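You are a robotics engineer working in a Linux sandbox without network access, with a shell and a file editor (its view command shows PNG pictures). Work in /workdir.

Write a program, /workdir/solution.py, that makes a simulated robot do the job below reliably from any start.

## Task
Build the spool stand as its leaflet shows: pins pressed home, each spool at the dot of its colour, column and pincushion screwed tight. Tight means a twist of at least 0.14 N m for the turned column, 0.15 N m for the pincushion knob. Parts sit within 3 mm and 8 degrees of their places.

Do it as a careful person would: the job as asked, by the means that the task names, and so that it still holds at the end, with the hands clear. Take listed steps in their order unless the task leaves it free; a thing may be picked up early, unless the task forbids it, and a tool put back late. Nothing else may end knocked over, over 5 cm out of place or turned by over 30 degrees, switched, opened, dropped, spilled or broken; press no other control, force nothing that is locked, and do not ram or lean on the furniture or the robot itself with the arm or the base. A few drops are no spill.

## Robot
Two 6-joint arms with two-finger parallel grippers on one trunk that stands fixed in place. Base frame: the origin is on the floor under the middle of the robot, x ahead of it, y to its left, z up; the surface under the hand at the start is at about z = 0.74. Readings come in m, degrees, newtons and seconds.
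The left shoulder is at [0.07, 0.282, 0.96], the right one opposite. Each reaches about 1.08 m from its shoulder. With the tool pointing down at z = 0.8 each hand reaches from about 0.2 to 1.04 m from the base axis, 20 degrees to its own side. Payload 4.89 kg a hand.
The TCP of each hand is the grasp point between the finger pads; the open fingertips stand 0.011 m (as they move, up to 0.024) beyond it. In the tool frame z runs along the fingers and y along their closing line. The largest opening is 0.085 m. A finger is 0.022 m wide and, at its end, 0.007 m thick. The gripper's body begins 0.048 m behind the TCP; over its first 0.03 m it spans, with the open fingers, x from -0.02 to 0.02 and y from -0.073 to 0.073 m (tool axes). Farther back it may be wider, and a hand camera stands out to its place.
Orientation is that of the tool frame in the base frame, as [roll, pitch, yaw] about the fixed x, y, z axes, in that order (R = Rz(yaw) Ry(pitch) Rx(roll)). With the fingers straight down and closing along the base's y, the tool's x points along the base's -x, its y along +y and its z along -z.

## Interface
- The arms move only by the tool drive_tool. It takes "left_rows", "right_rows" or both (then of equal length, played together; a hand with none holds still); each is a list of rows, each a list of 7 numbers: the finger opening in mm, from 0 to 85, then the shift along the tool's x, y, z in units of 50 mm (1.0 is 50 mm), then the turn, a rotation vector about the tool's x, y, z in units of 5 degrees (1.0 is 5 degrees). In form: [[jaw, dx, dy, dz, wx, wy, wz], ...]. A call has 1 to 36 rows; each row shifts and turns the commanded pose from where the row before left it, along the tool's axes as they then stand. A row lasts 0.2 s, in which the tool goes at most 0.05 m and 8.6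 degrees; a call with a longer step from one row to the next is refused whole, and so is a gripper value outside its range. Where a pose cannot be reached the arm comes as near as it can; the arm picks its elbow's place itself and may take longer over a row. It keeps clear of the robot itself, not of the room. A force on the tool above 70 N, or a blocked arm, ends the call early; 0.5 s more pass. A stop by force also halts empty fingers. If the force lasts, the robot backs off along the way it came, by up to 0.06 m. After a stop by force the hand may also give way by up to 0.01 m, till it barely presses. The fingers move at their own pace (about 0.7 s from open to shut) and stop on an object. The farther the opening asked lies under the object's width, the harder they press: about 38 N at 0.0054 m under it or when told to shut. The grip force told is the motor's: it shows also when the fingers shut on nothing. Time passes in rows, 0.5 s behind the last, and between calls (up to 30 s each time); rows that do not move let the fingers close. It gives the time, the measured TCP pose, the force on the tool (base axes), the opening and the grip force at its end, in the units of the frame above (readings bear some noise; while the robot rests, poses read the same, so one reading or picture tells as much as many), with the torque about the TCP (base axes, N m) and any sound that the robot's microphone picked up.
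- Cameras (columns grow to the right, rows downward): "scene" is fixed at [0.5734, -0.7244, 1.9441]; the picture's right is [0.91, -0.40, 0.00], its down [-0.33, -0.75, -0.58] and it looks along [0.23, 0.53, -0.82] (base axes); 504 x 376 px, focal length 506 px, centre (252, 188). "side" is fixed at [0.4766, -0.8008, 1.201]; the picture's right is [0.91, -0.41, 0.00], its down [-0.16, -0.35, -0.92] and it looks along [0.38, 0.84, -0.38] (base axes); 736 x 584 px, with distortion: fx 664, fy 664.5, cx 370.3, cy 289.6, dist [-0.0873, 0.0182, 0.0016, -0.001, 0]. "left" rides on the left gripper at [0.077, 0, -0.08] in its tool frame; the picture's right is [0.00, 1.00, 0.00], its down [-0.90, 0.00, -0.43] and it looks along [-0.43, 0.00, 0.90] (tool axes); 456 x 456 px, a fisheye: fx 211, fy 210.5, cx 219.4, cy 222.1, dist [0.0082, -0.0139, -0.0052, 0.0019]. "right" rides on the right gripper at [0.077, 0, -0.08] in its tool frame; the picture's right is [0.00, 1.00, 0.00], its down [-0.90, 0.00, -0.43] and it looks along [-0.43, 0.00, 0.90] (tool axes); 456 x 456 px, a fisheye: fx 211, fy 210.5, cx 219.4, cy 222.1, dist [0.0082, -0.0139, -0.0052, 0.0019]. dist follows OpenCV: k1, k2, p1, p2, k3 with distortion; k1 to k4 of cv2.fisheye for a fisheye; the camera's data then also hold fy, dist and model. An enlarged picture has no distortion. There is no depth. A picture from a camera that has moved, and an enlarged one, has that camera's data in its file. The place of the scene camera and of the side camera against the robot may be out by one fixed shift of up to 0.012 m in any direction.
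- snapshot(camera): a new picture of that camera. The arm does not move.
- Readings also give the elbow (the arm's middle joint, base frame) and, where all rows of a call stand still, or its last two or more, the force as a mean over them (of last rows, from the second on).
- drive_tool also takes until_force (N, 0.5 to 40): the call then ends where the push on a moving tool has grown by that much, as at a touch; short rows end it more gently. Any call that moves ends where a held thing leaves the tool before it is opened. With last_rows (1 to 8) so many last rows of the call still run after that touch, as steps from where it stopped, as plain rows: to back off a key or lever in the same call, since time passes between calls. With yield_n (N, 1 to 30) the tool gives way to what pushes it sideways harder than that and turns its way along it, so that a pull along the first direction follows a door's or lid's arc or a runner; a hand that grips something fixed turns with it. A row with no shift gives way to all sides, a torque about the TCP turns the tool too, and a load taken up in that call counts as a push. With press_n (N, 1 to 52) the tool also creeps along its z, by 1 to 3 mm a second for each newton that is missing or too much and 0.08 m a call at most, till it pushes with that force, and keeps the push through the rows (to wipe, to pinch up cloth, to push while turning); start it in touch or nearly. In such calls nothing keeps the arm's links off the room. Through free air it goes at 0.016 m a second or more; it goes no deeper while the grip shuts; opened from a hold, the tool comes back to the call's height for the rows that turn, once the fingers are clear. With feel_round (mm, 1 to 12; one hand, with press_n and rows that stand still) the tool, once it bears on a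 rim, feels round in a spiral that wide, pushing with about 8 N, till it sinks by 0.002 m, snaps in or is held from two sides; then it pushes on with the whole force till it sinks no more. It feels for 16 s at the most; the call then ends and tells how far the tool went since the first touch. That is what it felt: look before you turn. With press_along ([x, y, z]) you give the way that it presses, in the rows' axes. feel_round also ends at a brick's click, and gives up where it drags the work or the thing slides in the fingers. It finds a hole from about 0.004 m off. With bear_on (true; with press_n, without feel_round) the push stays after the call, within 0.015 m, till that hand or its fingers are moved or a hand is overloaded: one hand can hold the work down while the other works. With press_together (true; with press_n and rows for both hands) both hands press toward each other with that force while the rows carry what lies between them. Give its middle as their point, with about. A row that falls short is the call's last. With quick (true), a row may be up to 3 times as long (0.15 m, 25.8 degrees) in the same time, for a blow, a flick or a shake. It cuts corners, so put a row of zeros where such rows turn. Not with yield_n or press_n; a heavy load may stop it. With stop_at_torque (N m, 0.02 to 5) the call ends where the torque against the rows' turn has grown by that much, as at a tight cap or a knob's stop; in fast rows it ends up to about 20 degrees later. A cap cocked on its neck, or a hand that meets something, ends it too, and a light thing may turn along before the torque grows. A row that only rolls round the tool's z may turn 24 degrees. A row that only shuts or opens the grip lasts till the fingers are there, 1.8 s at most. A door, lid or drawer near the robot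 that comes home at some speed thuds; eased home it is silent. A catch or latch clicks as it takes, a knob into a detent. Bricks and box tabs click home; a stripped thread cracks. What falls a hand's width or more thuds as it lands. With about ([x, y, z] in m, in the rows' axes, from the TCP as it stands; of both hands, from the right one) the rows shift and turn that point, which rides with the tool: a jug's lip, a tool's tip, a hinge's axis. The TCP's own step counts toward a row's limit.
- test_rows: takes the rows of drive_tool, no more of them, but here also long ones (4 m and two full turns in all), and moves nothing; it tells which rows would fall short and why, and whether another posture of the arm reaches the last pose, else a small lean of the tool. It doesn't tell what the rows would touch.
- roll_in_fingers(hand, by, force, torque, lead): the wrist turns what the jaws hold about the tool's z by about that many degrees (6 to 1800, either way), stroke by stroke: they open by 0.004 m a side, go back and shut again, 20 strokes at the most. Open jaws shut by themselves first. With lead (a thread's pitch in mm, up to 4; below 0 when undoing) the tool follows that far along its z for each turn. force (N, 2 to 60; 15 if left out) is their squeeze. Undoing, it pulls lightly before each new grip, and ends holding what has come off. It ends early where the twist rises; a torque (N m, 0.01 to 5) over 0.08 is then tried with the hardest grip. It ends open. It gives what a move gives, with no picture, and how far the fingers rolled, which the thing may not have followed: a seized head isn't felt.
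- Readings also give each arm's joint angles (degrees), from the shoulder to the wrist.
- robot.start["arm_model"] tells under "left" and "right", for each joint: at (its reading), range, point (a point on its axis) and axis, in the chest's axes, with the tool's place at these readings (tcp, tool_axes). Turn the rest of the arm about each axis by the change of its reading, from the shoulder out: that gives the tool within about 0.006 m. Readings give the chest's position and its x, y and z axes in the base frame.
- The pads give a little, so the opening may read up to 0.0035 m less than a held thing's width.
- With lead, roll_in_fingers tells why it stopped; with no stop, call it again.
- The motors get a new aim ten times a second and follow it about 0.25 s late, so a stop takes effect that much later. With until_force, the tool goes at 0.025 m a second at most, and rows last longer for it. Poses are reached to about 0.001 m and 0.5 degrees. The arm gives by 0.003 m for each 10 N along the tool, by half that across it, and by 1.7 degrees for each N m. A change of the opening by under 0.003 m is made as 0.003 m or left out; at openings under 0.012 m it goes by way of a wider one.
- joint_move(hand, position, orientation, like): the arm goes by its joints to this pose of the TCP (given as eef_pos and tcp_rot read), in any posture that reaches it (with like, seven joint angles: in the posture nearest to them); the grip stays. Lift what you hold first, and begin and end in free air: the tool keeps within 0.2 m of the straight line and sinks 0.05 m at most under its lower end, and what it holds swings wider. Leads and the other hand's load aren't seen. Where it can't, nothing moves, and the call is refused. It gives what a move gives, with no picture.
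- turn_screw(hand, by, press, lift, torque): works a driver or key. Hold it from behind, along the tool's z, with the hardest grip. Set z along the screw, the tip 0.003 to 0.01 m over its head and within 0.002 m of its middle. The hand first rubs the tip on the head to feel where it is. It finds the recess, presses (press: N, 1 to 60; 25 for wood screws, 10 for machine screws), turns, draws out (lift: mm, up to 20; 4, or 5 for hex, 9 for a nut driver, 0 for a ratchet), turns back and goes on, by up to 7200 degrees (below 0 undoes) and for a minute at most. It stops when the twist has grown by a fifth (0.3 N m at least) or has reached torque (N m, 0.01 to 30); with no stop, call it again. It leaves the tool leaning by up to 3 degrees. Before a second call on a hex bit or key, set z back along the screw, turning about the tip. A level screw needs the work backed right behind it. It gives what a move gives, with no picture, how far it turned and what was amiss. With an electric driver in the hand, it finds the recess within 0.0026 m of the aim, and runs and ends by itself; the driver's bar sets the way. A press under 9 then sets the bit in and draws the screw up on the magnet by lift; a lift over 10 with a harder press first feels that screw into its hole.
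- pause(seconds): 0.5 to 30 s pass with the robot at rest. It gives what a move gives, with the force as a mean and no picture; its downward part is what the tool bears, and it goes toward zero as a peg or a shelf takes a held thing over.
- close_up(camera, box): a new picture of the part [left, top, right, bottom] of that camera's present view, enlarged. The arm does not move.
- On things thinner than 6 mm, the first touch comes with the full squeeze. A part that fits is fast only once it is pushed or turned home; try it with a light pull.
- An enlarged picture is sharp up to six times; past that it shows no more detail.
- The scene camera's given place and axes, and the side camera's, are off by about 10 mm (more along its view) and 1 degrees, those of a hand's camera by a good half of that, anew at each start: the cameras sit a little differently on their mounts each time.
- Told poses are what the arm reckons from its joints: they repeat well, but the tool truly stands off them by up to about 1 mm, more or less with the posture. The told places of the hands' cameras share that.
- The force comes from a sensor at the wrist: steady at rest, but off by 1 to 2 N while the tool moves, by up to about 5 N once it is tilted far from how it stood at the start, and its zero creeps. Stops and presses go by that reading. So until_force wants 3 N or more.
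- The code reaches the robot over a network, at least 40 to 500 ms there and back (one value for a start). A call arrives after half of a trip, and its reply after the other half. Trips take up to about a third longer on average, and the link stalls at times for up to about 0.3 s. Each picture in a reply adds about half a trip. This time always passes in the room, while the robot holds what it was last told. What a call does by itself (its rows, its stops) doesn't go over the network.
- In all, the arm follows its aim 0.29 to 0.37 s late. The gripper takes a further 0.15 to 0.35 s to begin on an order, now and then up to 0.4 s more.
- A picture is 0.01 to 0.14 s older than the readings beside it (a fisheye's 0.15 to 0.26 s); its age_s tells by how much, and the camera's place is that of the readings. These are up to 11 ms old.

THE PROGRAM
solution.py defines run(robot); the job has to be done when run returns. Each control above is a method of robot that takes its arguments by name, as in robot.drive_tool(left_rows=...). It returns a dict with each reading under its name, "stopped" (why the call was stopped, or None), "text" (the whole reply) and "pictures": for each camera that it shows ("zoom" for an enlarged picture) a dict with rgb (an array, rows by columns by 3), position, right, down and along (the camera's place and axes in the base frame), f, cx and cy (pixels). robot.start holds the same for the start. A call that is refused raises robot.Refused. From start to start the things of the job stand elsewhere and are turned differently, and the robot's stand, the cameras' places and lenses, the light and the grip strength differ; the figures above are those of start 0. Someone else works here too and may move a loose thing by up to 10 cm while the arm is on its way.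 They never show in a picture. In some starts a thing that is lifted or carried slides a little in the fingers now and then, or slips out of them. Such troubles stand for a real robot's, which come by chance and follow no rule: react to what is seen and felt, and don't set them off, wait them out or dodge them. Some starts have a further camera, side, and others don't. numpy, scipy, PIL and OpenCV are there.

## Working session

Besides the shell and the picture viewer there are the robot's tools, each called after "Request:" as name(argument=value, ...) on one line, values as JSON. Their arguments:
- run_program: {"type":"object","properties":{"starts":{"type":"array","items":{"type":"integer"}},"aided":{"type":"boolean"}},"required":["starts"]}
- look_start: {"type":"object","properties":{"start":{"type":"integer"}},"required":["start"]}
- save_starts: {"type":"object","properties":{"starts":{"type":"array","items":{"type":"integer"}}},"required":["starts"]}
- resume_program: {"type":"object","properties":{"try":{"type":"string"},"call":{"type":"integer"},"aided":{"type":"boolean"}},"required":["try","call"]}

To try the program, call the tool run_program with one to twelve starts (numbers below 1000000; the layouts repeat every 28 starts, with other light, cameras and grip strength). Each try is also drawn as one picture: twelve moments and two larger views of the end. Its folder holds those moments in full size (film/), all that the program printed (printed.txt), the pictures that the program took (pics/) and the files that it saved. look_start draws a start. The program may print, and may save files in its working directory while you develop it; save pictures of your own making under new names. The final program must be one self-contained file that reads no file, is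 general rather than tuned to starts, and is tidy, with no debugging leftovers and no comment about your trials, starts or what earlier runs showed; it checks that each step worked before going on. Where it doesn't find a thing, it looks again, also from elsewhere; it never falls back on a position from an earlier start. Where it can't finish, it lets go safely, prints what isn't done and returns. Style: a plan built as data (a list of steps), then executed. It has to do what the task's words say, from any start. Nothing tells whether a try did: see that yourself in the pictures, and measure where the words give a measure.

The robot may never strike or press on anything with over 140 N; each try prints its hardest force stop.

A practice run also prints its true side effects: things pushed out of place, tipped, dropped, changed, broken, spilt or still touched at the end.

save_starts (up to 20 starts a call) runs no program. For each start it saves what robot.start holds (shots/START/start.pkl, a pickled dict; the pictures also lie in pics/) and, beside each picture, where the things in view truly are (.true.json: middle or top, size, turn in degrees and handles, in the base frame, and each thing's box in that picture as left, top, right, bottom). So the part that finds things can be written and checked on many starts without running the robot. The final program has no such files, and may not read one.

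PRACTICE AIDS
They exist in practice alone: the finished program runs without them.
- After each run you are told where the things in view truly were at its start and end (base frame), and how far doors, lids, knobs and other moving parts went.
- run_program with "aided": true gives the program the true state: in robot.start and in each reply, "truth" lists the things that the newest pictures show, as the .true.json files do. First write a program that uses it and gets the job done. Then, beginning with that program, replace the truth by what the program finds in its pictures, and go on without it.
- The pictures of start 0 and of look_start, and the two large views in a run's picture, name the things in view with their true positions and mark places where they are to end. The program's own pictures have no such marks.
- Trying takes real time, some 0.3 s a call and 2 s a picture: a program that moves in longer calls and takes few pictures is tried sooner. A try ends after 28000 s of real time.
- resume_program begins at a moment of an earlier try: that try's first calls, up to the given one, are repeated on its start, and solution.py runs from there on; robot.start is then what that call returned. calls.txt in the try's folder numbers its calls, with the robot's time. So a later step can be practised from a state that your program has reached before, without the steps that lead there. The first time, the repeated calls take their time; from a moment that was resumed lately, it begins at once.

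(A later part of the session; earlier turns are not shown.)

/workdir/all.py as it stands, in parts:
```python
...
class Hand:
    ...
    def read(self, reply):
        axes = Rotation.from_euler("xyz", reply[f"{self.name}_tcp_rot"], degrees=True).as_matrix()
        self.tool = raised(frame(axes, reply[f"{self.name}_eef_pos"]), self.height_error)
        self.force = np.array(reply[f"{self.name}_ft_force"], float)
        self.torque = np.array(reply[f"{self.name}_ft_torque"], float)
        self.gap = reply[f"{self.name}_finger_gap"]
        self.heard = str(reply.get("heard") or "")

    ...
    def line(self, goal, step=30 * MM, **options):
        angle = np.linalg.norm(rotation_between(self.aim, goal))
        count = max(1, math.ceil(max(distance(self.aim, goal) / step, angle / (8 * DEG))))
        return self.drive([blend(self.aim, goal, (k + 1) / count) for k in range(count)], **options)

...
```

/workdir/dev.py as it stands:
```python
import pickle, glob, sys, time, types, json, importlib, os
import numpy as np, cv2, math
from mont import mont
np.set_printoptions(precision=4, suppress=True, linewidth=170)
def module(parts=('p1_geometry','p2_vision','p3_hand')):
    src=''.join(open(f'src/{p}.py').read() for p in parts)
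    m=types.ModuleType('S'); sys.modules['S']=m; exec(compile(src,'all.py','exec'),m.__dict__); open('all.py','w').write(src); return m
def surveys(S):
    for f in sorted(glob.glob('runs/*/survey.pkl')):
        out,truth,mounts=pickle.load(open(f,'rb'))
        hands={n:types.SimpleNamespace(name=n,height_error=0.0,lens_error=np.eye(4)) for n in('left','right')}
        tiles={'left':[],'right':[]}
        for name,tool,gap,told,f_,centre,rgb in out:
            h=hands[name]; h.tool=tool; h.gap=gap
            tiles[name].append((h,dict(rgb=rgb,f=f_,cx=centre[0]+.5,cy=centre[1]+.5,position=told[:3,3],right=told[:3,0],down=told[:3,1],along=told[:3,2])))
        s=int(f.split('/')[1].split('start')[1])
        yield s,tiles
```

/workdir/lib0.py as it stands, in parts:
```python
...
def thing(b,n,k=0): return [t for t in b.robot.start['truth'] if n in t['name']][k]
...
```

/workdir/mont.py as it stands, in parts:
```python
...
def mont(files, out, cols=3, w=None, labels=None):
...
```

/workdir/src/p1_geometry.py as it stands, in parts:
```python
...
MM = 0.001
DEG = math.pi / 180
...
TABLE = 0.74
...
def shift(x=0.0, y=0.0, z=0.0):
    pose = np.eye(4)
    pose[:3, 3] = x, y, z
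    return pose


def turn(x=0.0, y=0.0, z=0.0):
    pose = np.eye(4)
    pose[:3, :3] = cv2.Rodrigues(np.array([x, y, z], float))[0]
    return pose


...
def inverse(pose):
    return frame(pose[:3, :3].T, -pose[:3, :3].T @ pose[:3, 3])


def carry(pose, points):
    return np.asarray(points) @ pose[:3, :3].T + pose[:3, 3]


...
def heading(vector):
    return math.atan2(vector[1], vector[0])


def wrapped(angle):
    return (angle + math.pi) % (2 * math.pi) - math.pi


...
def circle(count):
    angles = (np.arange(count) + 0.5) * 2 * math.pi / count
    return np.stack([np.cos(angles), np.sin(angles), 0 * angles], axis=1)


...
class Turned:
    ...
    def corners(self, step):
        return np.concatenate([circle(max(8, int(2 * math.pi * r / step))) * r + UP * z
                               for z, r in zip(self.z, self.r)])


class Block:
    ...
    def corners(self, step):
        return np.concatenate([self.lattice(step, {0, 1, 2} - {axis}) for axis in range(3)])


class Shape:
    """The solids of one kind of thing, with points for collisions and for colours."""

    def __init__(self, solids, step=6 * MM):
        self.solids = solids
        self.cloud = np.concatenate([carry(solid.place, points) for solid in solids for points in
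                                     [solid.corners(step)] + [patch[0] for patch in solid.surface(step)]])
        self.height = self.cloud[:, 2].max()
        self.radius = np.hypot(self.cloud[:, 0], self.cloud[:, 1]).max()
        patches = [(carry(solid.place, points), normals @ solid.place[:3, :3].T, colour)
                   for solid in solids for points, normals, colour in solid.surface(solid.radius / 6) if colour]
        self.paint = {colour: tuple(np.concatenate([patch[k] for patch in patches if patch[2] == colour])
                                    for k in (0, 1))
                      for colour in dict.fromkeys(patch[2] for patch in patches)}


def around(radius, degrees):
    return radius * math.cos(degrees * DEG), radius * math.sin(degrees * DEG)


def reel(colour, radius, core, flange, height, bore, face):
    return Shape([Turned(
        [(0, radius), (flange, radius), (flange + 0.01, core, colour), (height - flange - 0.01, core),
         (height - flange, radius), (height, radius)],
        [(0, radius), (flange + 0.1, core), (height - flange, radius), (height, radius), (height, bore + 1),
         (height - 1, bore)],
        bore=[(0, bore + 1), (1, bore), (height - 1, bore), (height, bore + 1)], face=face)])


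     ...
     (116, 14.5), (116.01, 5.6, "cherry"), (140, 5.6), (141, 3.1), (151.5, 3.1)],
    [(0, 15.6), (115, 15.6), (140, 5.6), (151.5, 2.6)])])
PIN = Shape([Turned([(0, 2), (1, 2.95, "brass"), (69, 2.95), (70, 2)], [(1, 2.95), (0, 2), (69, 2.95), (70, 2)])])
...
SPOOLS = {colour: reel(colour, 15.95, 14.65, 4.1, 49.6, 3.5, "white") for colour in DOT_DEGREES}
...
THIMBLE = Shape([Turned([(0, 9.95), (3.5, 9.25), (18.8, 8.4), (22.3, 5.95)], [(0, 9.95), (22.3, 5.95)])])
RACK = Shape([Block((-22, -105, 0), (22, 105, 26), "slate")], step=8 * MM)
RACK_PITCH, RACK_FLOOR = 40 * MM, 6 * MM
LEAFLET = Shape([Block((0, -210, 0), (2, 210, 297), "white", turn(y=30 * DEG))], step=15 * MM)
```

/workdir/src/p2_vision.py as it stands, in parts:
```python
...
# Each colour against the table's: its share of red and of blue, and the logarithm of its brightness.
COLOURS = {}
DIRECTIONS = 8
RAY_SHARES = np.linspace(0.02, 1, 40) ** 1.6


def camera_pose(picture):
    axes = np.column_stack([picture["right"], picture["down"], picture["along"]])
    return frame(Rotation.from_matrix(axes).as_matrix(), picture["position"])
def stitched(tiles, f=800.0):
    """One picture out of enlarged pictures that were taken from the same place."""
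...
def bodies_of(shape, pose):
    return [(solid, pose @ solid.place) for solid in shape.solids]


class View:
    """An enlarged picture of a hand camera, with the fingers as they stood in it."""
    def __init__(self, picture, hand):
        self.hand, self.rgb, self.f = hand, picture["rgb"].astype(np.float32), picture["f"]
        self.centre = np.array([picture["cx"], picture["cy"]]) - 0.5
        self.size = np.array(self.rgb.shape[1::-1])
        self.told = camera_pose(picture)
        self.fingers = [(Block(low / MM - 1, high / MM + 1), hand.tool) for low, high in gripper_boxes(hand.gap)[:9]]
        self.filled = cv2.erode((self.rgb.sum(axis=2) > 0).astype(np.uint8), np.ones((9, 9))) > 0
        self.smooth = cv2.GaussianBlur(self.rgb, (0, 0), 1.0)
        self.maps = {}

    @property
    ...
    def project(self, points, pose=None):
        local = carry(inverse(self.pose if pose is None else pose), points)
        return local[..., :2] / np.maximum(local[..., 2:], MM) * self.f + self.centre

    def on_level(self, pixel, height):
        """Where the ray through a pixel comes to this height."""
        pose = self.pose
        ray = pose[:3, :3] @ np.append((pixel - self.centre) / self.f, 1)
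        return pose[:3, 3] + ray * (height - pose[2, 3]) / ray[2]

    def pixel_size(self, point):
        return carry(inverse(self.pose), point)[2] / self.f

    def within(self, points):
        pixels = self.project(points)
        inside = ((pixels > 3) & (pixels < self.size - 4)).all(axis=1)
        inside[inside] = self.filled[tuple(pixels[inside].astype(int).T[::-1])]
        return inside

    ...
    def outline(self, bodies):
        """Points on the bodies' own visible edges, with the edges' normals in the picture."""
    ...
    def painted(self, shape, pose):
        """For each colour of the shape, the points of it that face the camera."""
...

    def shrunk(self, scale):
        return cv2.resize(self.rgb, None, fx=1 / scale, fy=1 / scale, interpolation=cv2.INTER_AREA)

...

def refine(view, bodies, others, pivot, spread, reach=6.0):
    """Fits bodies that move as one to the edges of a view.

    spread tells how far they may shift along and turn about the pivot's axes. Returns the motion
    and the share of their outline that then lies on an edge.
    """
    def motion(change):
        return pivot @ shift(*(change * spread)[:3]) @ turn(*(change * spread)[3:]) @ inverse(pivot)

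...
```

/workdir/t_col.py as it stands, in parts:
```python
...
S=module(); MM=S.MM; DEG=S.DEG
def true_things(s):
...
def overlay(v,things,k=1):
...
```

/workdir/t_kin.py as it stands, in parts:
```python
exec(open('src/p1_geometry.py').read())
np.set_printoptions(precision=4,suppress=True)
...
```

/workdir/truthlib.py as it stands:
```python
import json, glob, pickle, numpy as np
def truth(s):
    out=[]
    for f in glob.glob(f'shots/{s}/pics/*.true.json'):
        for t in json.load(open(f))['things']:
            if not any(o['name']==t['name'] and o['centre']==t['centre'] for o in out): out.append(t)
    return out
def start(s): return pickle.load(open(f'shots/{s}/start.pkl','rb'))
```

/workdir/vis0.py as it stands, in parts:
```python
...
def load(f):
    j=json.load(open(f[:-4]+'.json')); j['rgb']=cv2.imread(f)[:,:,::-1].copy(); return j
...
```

View /workdir/tmp/a.png

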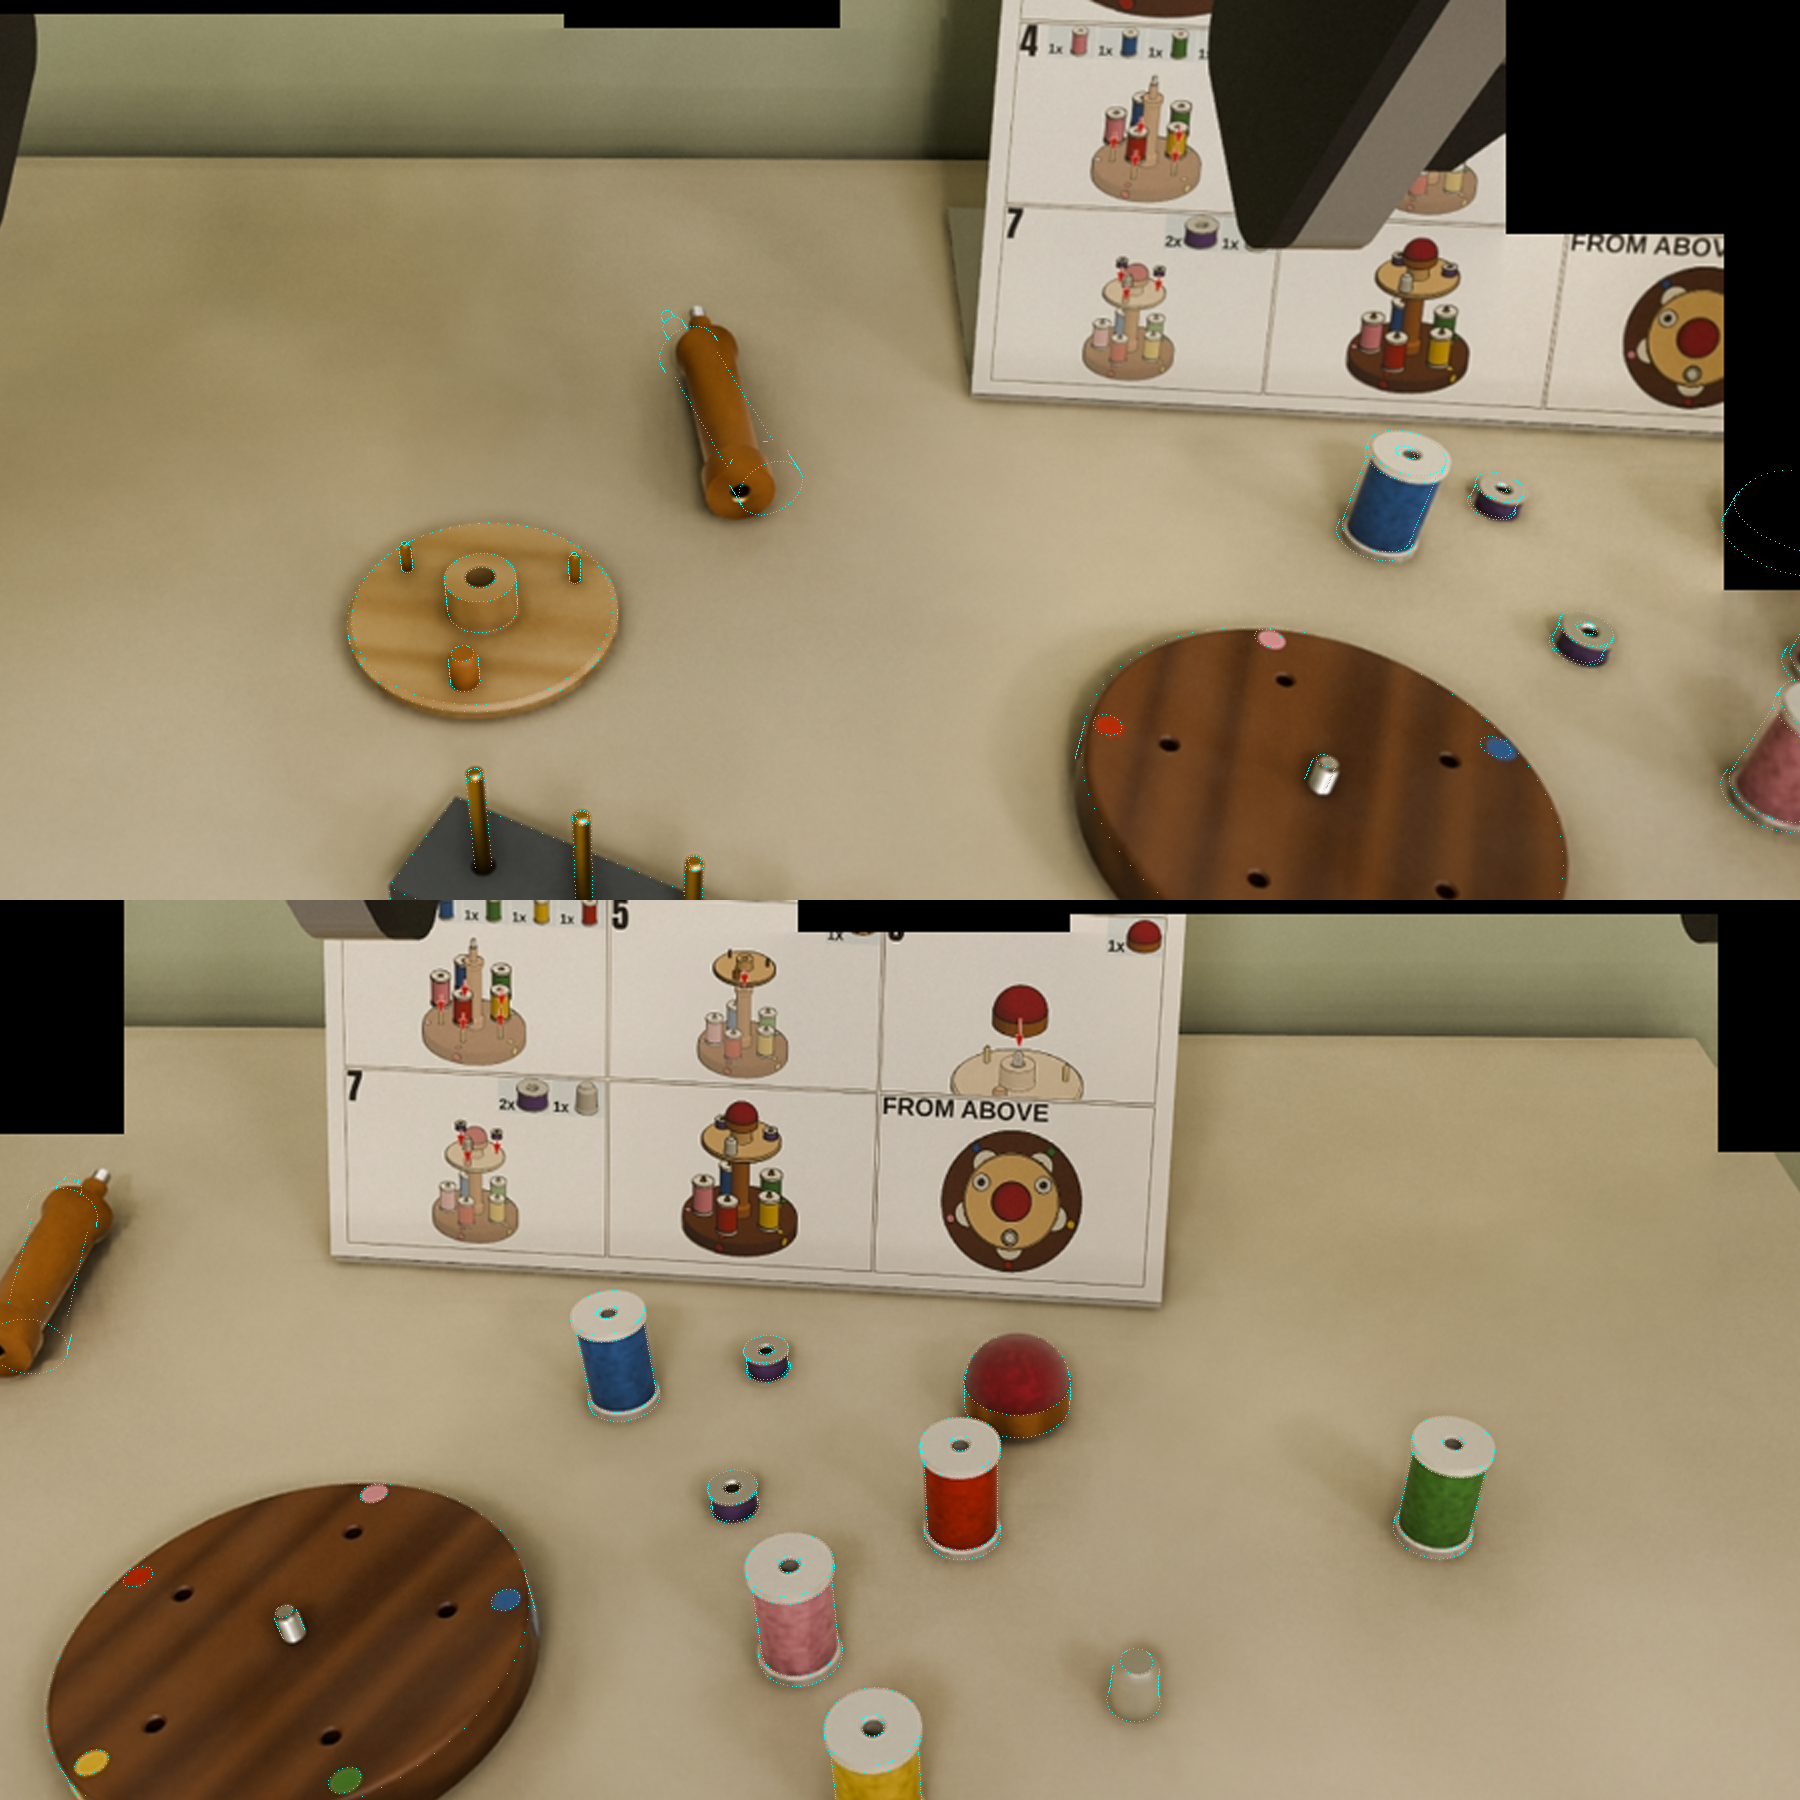

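```bash
cd /workdir && python3 - <<'EOF'
import re
s=open('src/p2_vision.py').read()
s=s.replace('COLOURS = {}\n','''COLOURS = {
    "red": (0.74, 0.05, -1.0), "yellow": (0.49, 0.10, -0.4), "green": (0.307, 0.205, -0.85),
    "blue": (0.17, 0.53, -0.65), "pink": (0.40, 0.325, -0.2), "purple": (0.335, 0.41, -1.0),
    "crimson": (0.57, 0.22, -0.95), "brass": (0.52, 0.09, -1.1), "cherry": (0.55, 0.10, -0.75),
    "maple": (0.425, 0.22, -0.33), "walnut": (0.50, 0.18, -1.04), "slate": (0.30, 0.367, -0.93),
    "white": (0.314, 0.359, 0.15)}
''')
a=s.index('    def shrunk('); b=s.index('def refine(')
s=s[:a]+'''    def covered(self, things):
        """A mask of the pixels that tell nothing new: off the picture, on a finger or on one of the things."""
        mask = (~self.filled).astype(np.uint8)
        for solid, pose in self.fingers + [body for thing in things for body in thing.bodies()]:
            points = carry(pose, solid.corners(solid.radius / 3))
            if carry(inverse(self.pose), points)[:, 2].min() > 10 * MM:
                cv2.fillConvexPoly(mask, cv2.convexHull(self.project(points).round().astype(np.int32)), 1)
        return cv2.dilate(mask, np.ones((7, 7)))


def edge_maps(rgb):
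    """For each direction, how clear an edge lies across it at each pixel."""
    light = cv2.GaussianBlur(np.log(rgb + 25), (0, 0), 0.9)
    dx, dy = cv2.Sobel(light, -1, 1, 0) / 8, cv2.Sobel(light, -1, 0, 1) / 8
    xx, xy, yy = (dx * dx).mean(axis=2), (dx * dy).mean(axis=2), (dy * dy).mean(axis=2)
    energy = xx + yy + 1e-9
    clear = energy / (energy + 0.015 ** 2)
    return [clear * np.square(np.square((c * c * xx + 2 * c * s * xy + s * s * yy) / energy))
            for c, s in (around(1, 180 * k / DIRECTIONS) for k in range(DIRECTIONS))]


def likeness(relative, colour):
    """How near each pixel, taken against the table's colour, is to the colour of that name."""
    red, blue, light = COLOURS[colour]
    total = relative.sum(axis=-1) + 1e-3
    play = 0.015 + 0.22 * math.hypot(red - 1 / 3, blue - 1 / 3)
    apart = ((relative[..., 0] / total - red) ** 2 + (relative[..., 2] / total - blue) ** 2) / play ** 2
    return np.exp(-0.5 * (apart + ((np.log(total / 3) - light) / (0.25 + 0.3 * abs(light))) ** 2))


def match(view, covered, shape, poses, reach, grain):
    """Slides a shape over a view, in poses that share their middle; returns the best (score, pose)."""
    middle = carry(poses[0], shape.middle)
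    size = view.pixel_size(middle)
    if size <= 0 or not view.within(middle + reach * circle(8)).any():
        return 0.0, poses[0]
    scale = max(1.0, grain / size)
    slack = math.ceil(reach / size / scale)
    half = slack + math.ceil(1.7 * shape.extent / size / scale)
    full = round((2 * half + 1) * scale)
    corner = (view.project(middle) - full / 2).round()
    rgb, blind = (cv2.resize(cv2.warpAffine(image, np.column_stack([np.eye(2), -corner]), (full, full),
                                            borderMode=cv2.BORDER_REPLICATE),
                             (2 * half + 1,) * 2, interpolation=cv2.INTER_AREA) for image in (view.rgb, covered))
    tints = {colour: np.where(blind, BLIND, likeness(rgb / view.hand.table_colour, colour)) for colour in shape.paint}
    if tints and min(cv2.blur(tints[colour], (3, 3)).max() for colour in list(tints)[:1]) < 0.5:
        return 0.0, poses[0]
    edges = [np.where(blind, BLIND, layer) for layer in edge_maps(rgb)]

    def cells(points):
        pixels = (view.project(points) - corner + 0.5) * (2 * half + 1) / full
        return np.clip(pixels.astype(int), slack, 2 * half - slack)

    def slid(layers, places):
        return sum(layer[y - slack:y + slack + 1, x - slack:x + slack + 1]
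                   for layer, (x, y) in zip(layers, places)) / len(places)

    best = 0.0, poses[0]
    for pose in poses:
        points, normals = view.outline(bodies_of(shape, pose))
        spaced = np.unique(cells(points) // 2, axis=0, return_index=True)[1]
        directions = np.round(np.arctan2(normals[spaced, 1], normals[spaced, 0]) / math.pi * DIRECTIONS).astype(int)
        scores = slid([edges[k % DIRECTIONS] for k in directions], cells(points[spaced]))
        patches = [slid(itertools.repeat(tints[colour]), cells(spots))
                   for colour, spots in view.painted(shape, pose).items()]
        if patches:
            scores = scores ** 0.6 * (0.5 * patches[0] + 0.5 * np.mean(patches, axis=0)) ** 0.4
        if scores.max() > best[0]:
            offset = (np.array(np.unravel_index(scores.argmax(), scores.shape))[::-1] - slack) * scale
            best = float(scores.max()), shift(*(view.on_level(view.project(middle) + offset, middle[2]) - middle)) @ pose
    return best


'''+s[b:]
s=s.replace("        self.maps = {}\n","").replace("DIRECTIONS = 8\n","DIRECTIONS = 8\nBLIND = np.float32(0.3)\n")
s+='''

ON_TABLE = np.array([5 * MM, 5 * MM, 0.5 * MM, 0, 0, 5 * DEG])


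def settle(view, covered, thing, pose, reach, others):
    """The thing's exact place near a rough one: (score, pose)."""
    shape = thing.shape
    score, pose = match(view, covered, shape, [pose], reach, shape.grain)
    if len(shape.solids) > 1:
        turns = [pose @ turn(z=degrees * DEG) for degrees in range(0, 360, 5)]
        score, pose = match(view, covered, shape, turns, 1.5 * shape.grain, 1.2 * MM)
    middle = carry(pose, shape.middle)
    spread = ON_TABLE if thing.has_heading(pose) else ON_TABLE * [1, 1, 1, 0, 0, 0]
    motion, _ = refine(view, bodies_of(shape, pose), [body for other in others for body in other.bodies()],
                       shift(*middle), spread, max(5.0, 2.5 * shape.grain / view.pixel_size(middle)))
    return match(view, covered, shape, [motion @ pose], 0.0, shape.grain / 1.5)[0], motion @ pose


def search(views, thing, others, spots, cell):
    """Looks for a thing, standing or lying, round each of the spots; returns the best (score, pose)."""
    shape, found = thing.shape, []
    for view in views:
        covered = view.covered(others)
        for rest, (x, y) in itertools.product(shape.rests, spots):
            score, pose = match(view, covered, shape, [shift(x, y, TABLE) @ pose for pose in rest],
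                                0.55 * cell, 1.3 * shape.grain)
            if score > 0.3:
                found.append((score, pose, view, covered))
    found.sort(key=lambda entry: -entry[0])
    settled = [settle(view, covered, thing, pose, 10 * MM + shape.grain, others) for _, pose, view, covered in found[:5]]
    return max(settled, key=lambda entry: entry[0], default=(0.0, None))
'''
open('src/p2_vision.py','w').write(s)

g=open('src/p1_geometry.py').read()
g=g.replace('''    """The solids of one kind of thing, with points for collisions and for colours."""

    def __init__(self, solids, step=6 * MM):''','''    """The solids of one kind of thing, with points for collisions and colours, and the ways it can rest."""

    def __init__(self, solids, step=6 * MM, standing=(0,), lying=()):''')
g=g.replace('''        patches = [(carry''','''        self.middle = carry(solids[0].place, solids[0].middle)
        self.extent = np.linalg.norm(self.cloud - self.middle, axis=1).max()
        self.grain = max(self.extent / 28, 0.7 * MM)
        on_its_side = shift(z=self.radius) @ turn(y=math.pi / 2) @ shift(*-self.middle)
        self.rests = [[turn(z=degrees * DEG) @ pose for degrees in headings] for pose, headings in
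                      ((shift(*-self.middle[:2]), standing), (on_its_side, lying)) if headings]
        patches = [(carry''')
g=g.replace('''(height - 1, bore), (height, bore + 1)], face=face)])''','''(height - 1, bore), (height, bore + 1)], face=face)], lying=range(0, 180, 20))''')
g=g.replace('''(151.5, 2.6)])])''','''(151.5, 2.6)])], lying=range(0, 360, 12))''')
g=g.replace('''"slate")], step=8 * MM)''','''"slate")], step=8 * MM, standing=range(0, 180, 9))''')
g=g.replace('''turn(y=30 * DEG))], step=15 * MM)''','''turn(y=30 * DEG))], step=15 * MM,
                standing=range(-30, 31, 5))''')
g+='''

class Thing:
    """Something on the table or in the stand; its pose is None till it has been seen."""

    def __init__(self, name, shape):
        self.name, self.shape, self.pose = name, shape, None

    def bodies(self):
        return bodies_of(self.shape, self.pose)

    def has_heading(self, pose):
        return len(self.shape.solids) > 1 or isinstance(self.shape.solids[0], Block) or pose[2, 2] < 0.7
'''
open('src/p1_geometry.py','w').write(g)
EOF
cat > t_det.py <<'EOF'
from t_col import *
lens=pickle.load(open('tmp/lens.pkl','rb'))
def table_colour(v):
    g=np.stack(np.meshgrid(np.linspace(.58,1.0,30),np.linspace(-.4,.4,30),[.74]),-1).reshape(-1,3); g=g[v.within(g)]
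    return np.median(v.smooth[tuple(v.project(g).astype(int).T[::-1])],0)
def views_of(s,t,cal=True):
    vs=[S.View(S.stitched([x[1] for x in t[n]]),t[n][0][0]) for n in t]
    for v in vs:
        v.hand.table_colour=table_colour(v)
        if cal: v.hand.lens_error=lens[s,v.hand.name]
    return vs
if __name__=='__main__':
  want=[int(a) for a in sys.argv[1:]]; ims=[]
  for s,t in surveys(S):
    if want and s not in want: continue
    vs=views_of(s,t,False); tt=true_things(s); known=[]; line=''
    for name,shape in [('leaflet',S.LEAFLET),('base',S.BASE),('rack',S.RACK),('column',S.COLUMN),('deck',S.DECK)]+list(S.SPOOLS.items())+[('knob',S.KNOB),('bobbin',S.BOBBIN),('bobbin',S.BOBBIN),('thimble',S.THIMBLE)]:
        th=S.Thing(name,shape); t0=time.time(); cell=0.1 if shape.extent<0.05 else 0.15 if shape.extent<.2 else .25
        spots=[(x,y) for x in np.arange(0.6,1.25,cell) for y in np.arange(-0.6,0.61,cell)]
        sc,P=S.search(vs,th,known,spots,cell)
        if P is None: line+=f'{name} NONE; '; continue
        th.pose=P; known.append(th)
        c=[(np.linalg.norm(S.carry(P,shape.middle)-S.carry(Q,shape.middle))*1000,np.degrees(S.wrapped(S.heading(P[:,0])-S.heading(Q[:,0]))) if name in('base','deck','rack') else 0) for n,_,Q in tt if n==name]
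        line+=f'{name[:4]} {sc:.2f} '+(f'{min(c)[0]:.0f}mm '+(f'{min(c)[1]:.0f}d ' if min(c)[1] else '') if c else '')+f'({time.time()-t0:.0f}s); '
        if name=='rack':
            for k in range(-2,3): p=S.Thing('pin',S.PIN); p.pose=P@S.shift(0,.04*k,.006); known.append(p)
    print(s,line,flush=True)
    for v in vs: ims.append(overlay(v,[(k.name,k.shape,k.pose) for k in known])[::-1,::-1][:600,250:1250].copy())
  mont(ims[:6],'tmp/a.png',2)
EOF
python3 t_det.py 1 104 106
```

```text
1 leaf 0.55 (2s); base 0.76 6mm 0d (6s); rack 0.70 11mm -179d (3s); colu 0.75 12mm (7s); deck 0.70 6mm 1d (3s); red 0.76 3mm (2s); yell 0.76 5mm (3s); gree 0.75 4mm (2s); blue 0.78 3mm (2s); pink 0.70 4mm (3s); knob 0.72 5mm (1s); bobb 0.65 6mm (2s); bobb 0.57 3mm (1s); thim 0.57 12mm (1s); 
104 leaf 0.45 (3s); base 0.43 2mm 1d (4s); rack 0.51 8mm 180d (1s); colu 0.59 5mm (6s); deck 0.61 6mm 0d (3s); red 0.80 6mm (2s); yell 0.73 6mm (2s); gree 0.80 6mm (2s); blue 0.37 6mm (1s); pink 0.74 6mm (3s); knob 0.79 5mm (1s); bobb 0.67 5mm (1s); bobb 0.63 2mm (1s); thim 0.53 552mm (1s); 
106 leaf 0.45 (2s); base 0.35 16mm -80d (3s); rack 0.53 8mm 179d (1s); colu 0.76 9mm (6s); deck 0.61 8mm -0d (2s); red 0.76 1mm (3s); yell 0.71 3mm (3s); gree 0.79 2mm (2s); blue 0.79 3mm (2s); pink 0.77 3mm (2s); knob 0.76 4mm (1s); bobb 0.55 3mm (1s); bobb 0.55 407mm (1s); thim 0.52 2mm (1s); 
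```

View /workdir/tmp/a.png

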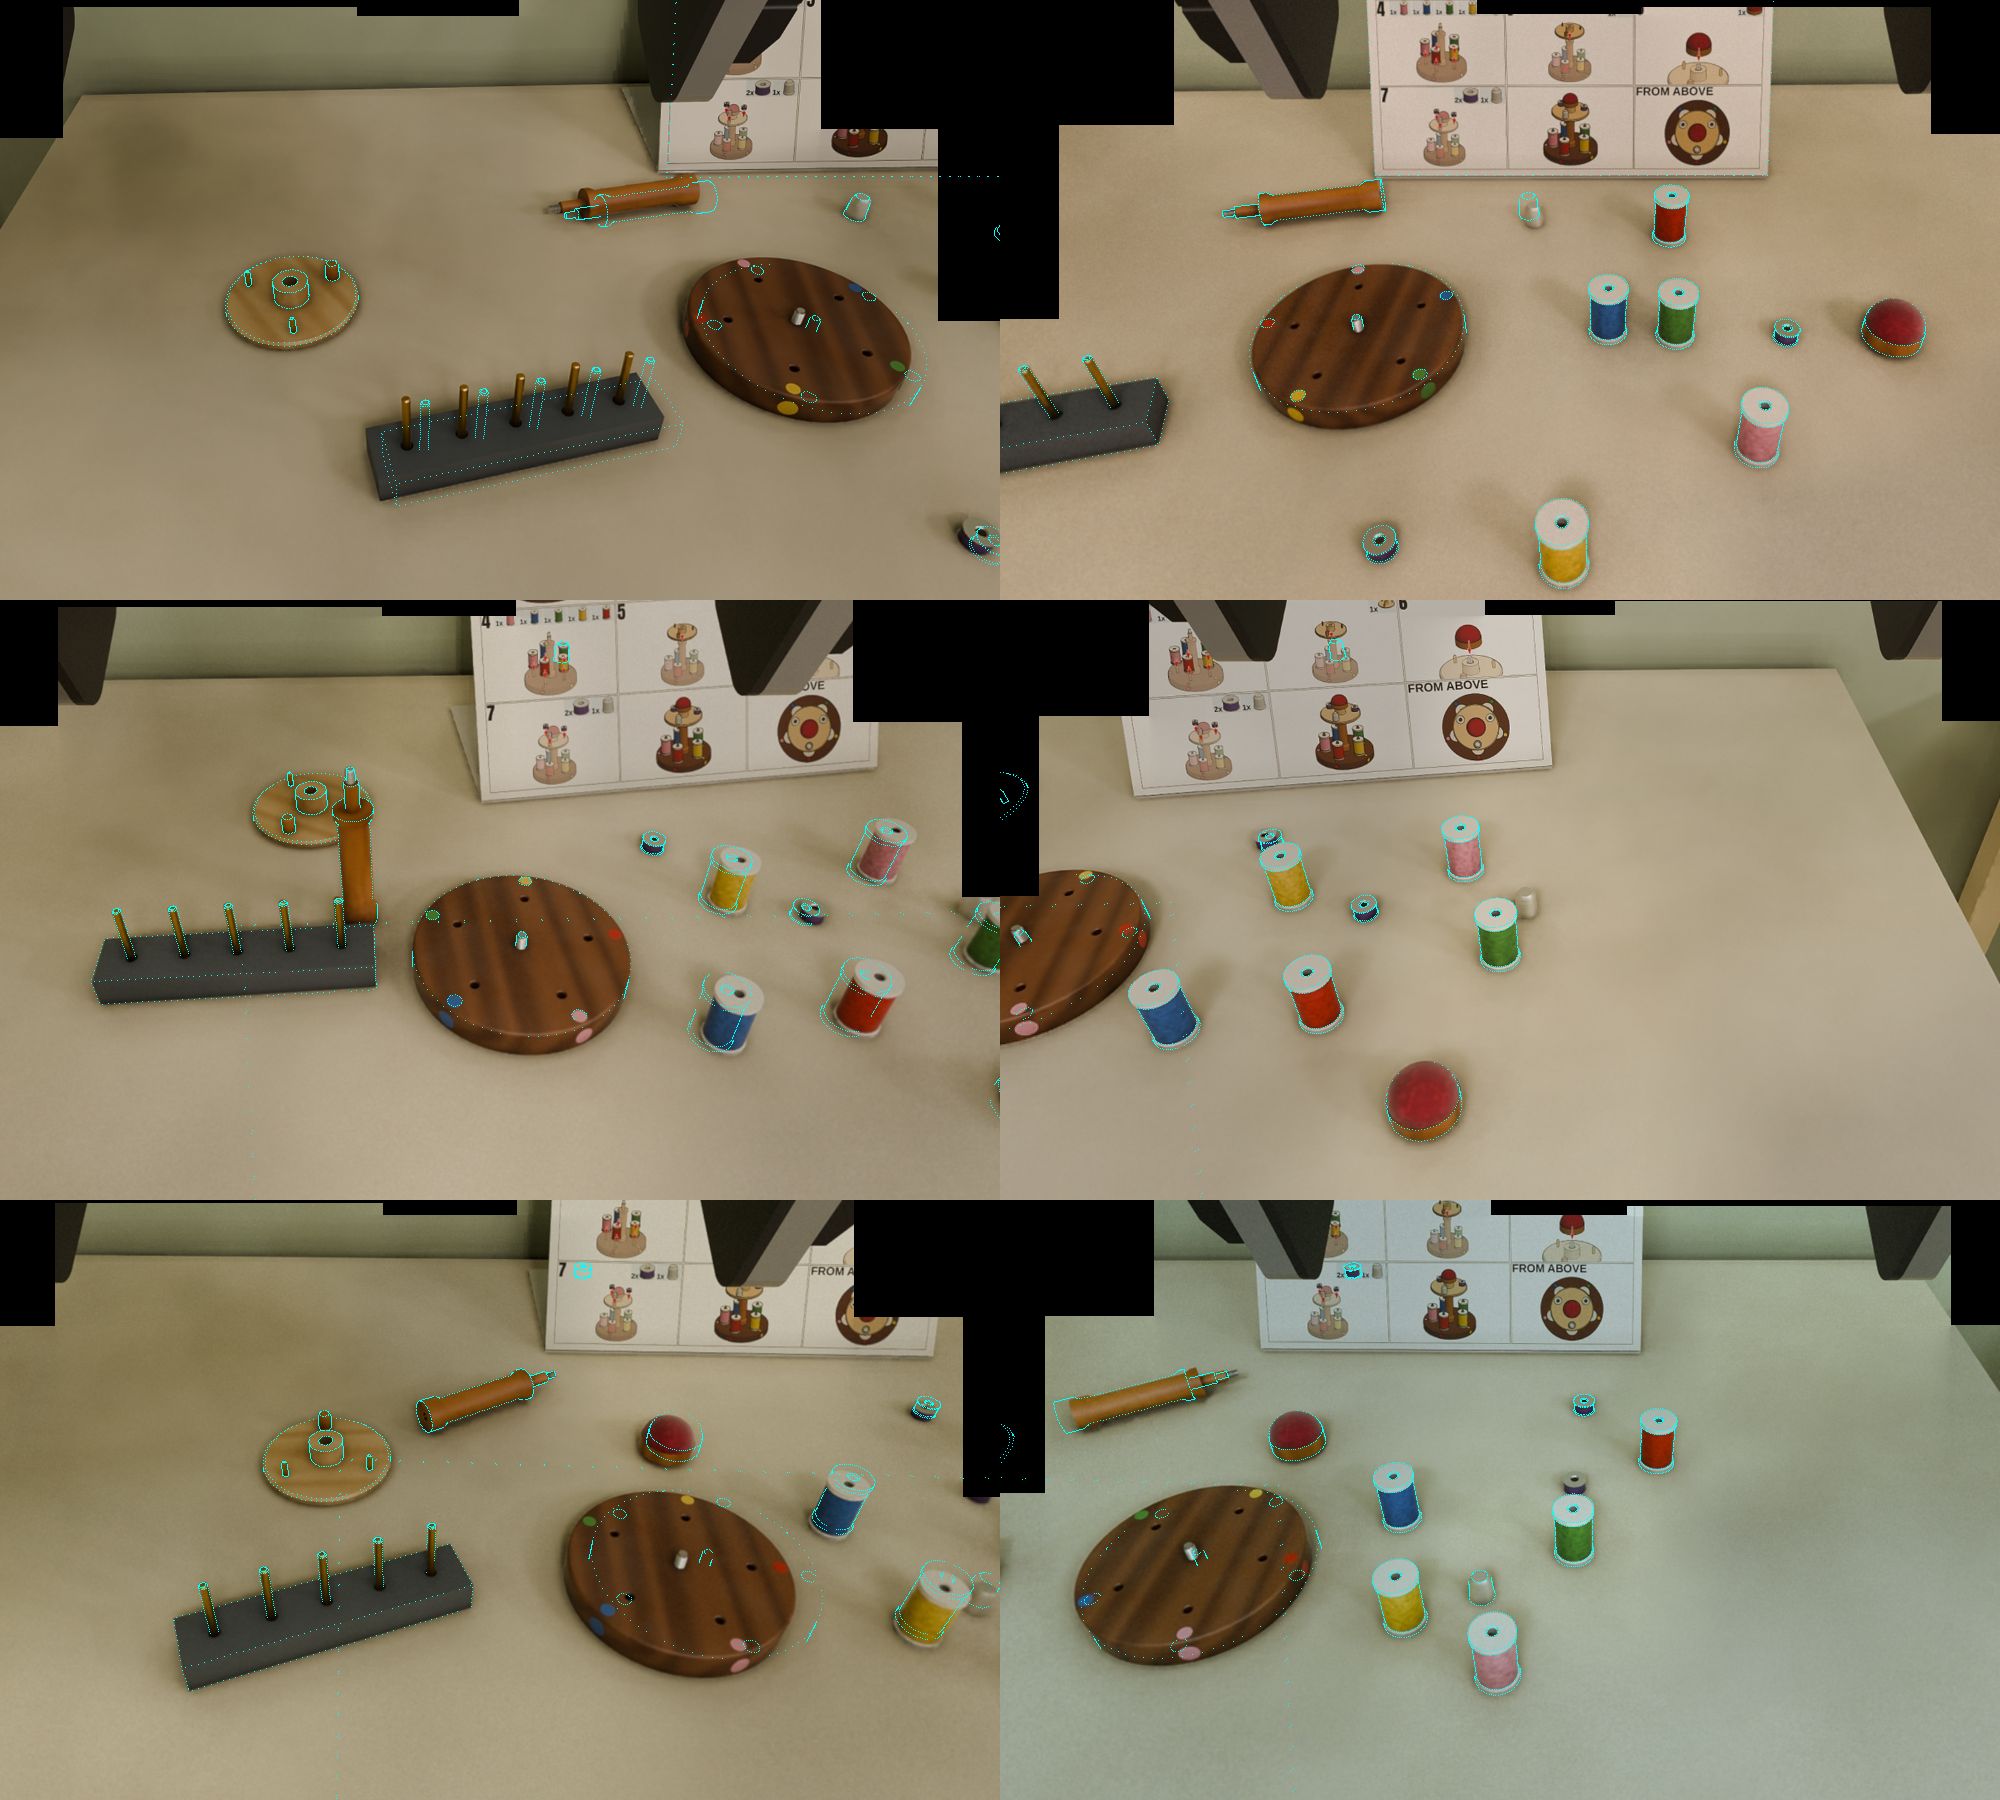

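```bash
cd /workdir && cat > t_leaf.py <<'EOF'
from t_det import *
ims=[]
for s,t in surveys(S):
    if s not in (1,105,110): continue
    vs=views_of(s,t,True)
    th=S.Thing('leaflet',S.LEAFLET)
    sc,P=S.search(vs[1:],th,[],[(x,y) for x in (1.2,1.3) for y in (-.3,-.1,.1)],.2)
    print(s,sc,P[:3,3],np.degrees(S.heading(P[:,0])))
    for v in vs:
        B=P@S.turn(y=30*DEG); i,j=np.meshgrid(np.arange(-240,240,.5),np.arange(200,-20,-.5))
        uv=v.project(S.carry(B,np.stack([0*i,-i*MM,j*MM],-1))).astype(np.float32)
        im=cv2.remap(v.rgb,uv,None,cv2.INTER_CUBIC).clip(0,255).astype(np.uint8)[:,:,::-1].copy()
        for y in range(-200,201,50): cv2.line(im,(480+2*y,400),(480+2*y,420),(0,0,255))
        for z in range(0,200,50): cv2.line(im,(50,400-2*z),(70,400-2*z),(0,0,255)); cv2.line(im,(890,400-2*z),(910,400-2*z),(0,0,255))
        ims.append(im)
mont(ims,'tmp/a.png',2)
EOF
python3 t_leaf.py
```

```text
1 0.5610235929489136 [ 1.0959 -0.232   0.7401] -1.0620120664665909
105 0.59189772605896 [ 1.0252 -0.1588  0.7382] -7.121182573747209
110 0.5079225897789001 [ 1.0261 -0.0752  0.7401] -1.3188522121091195
```

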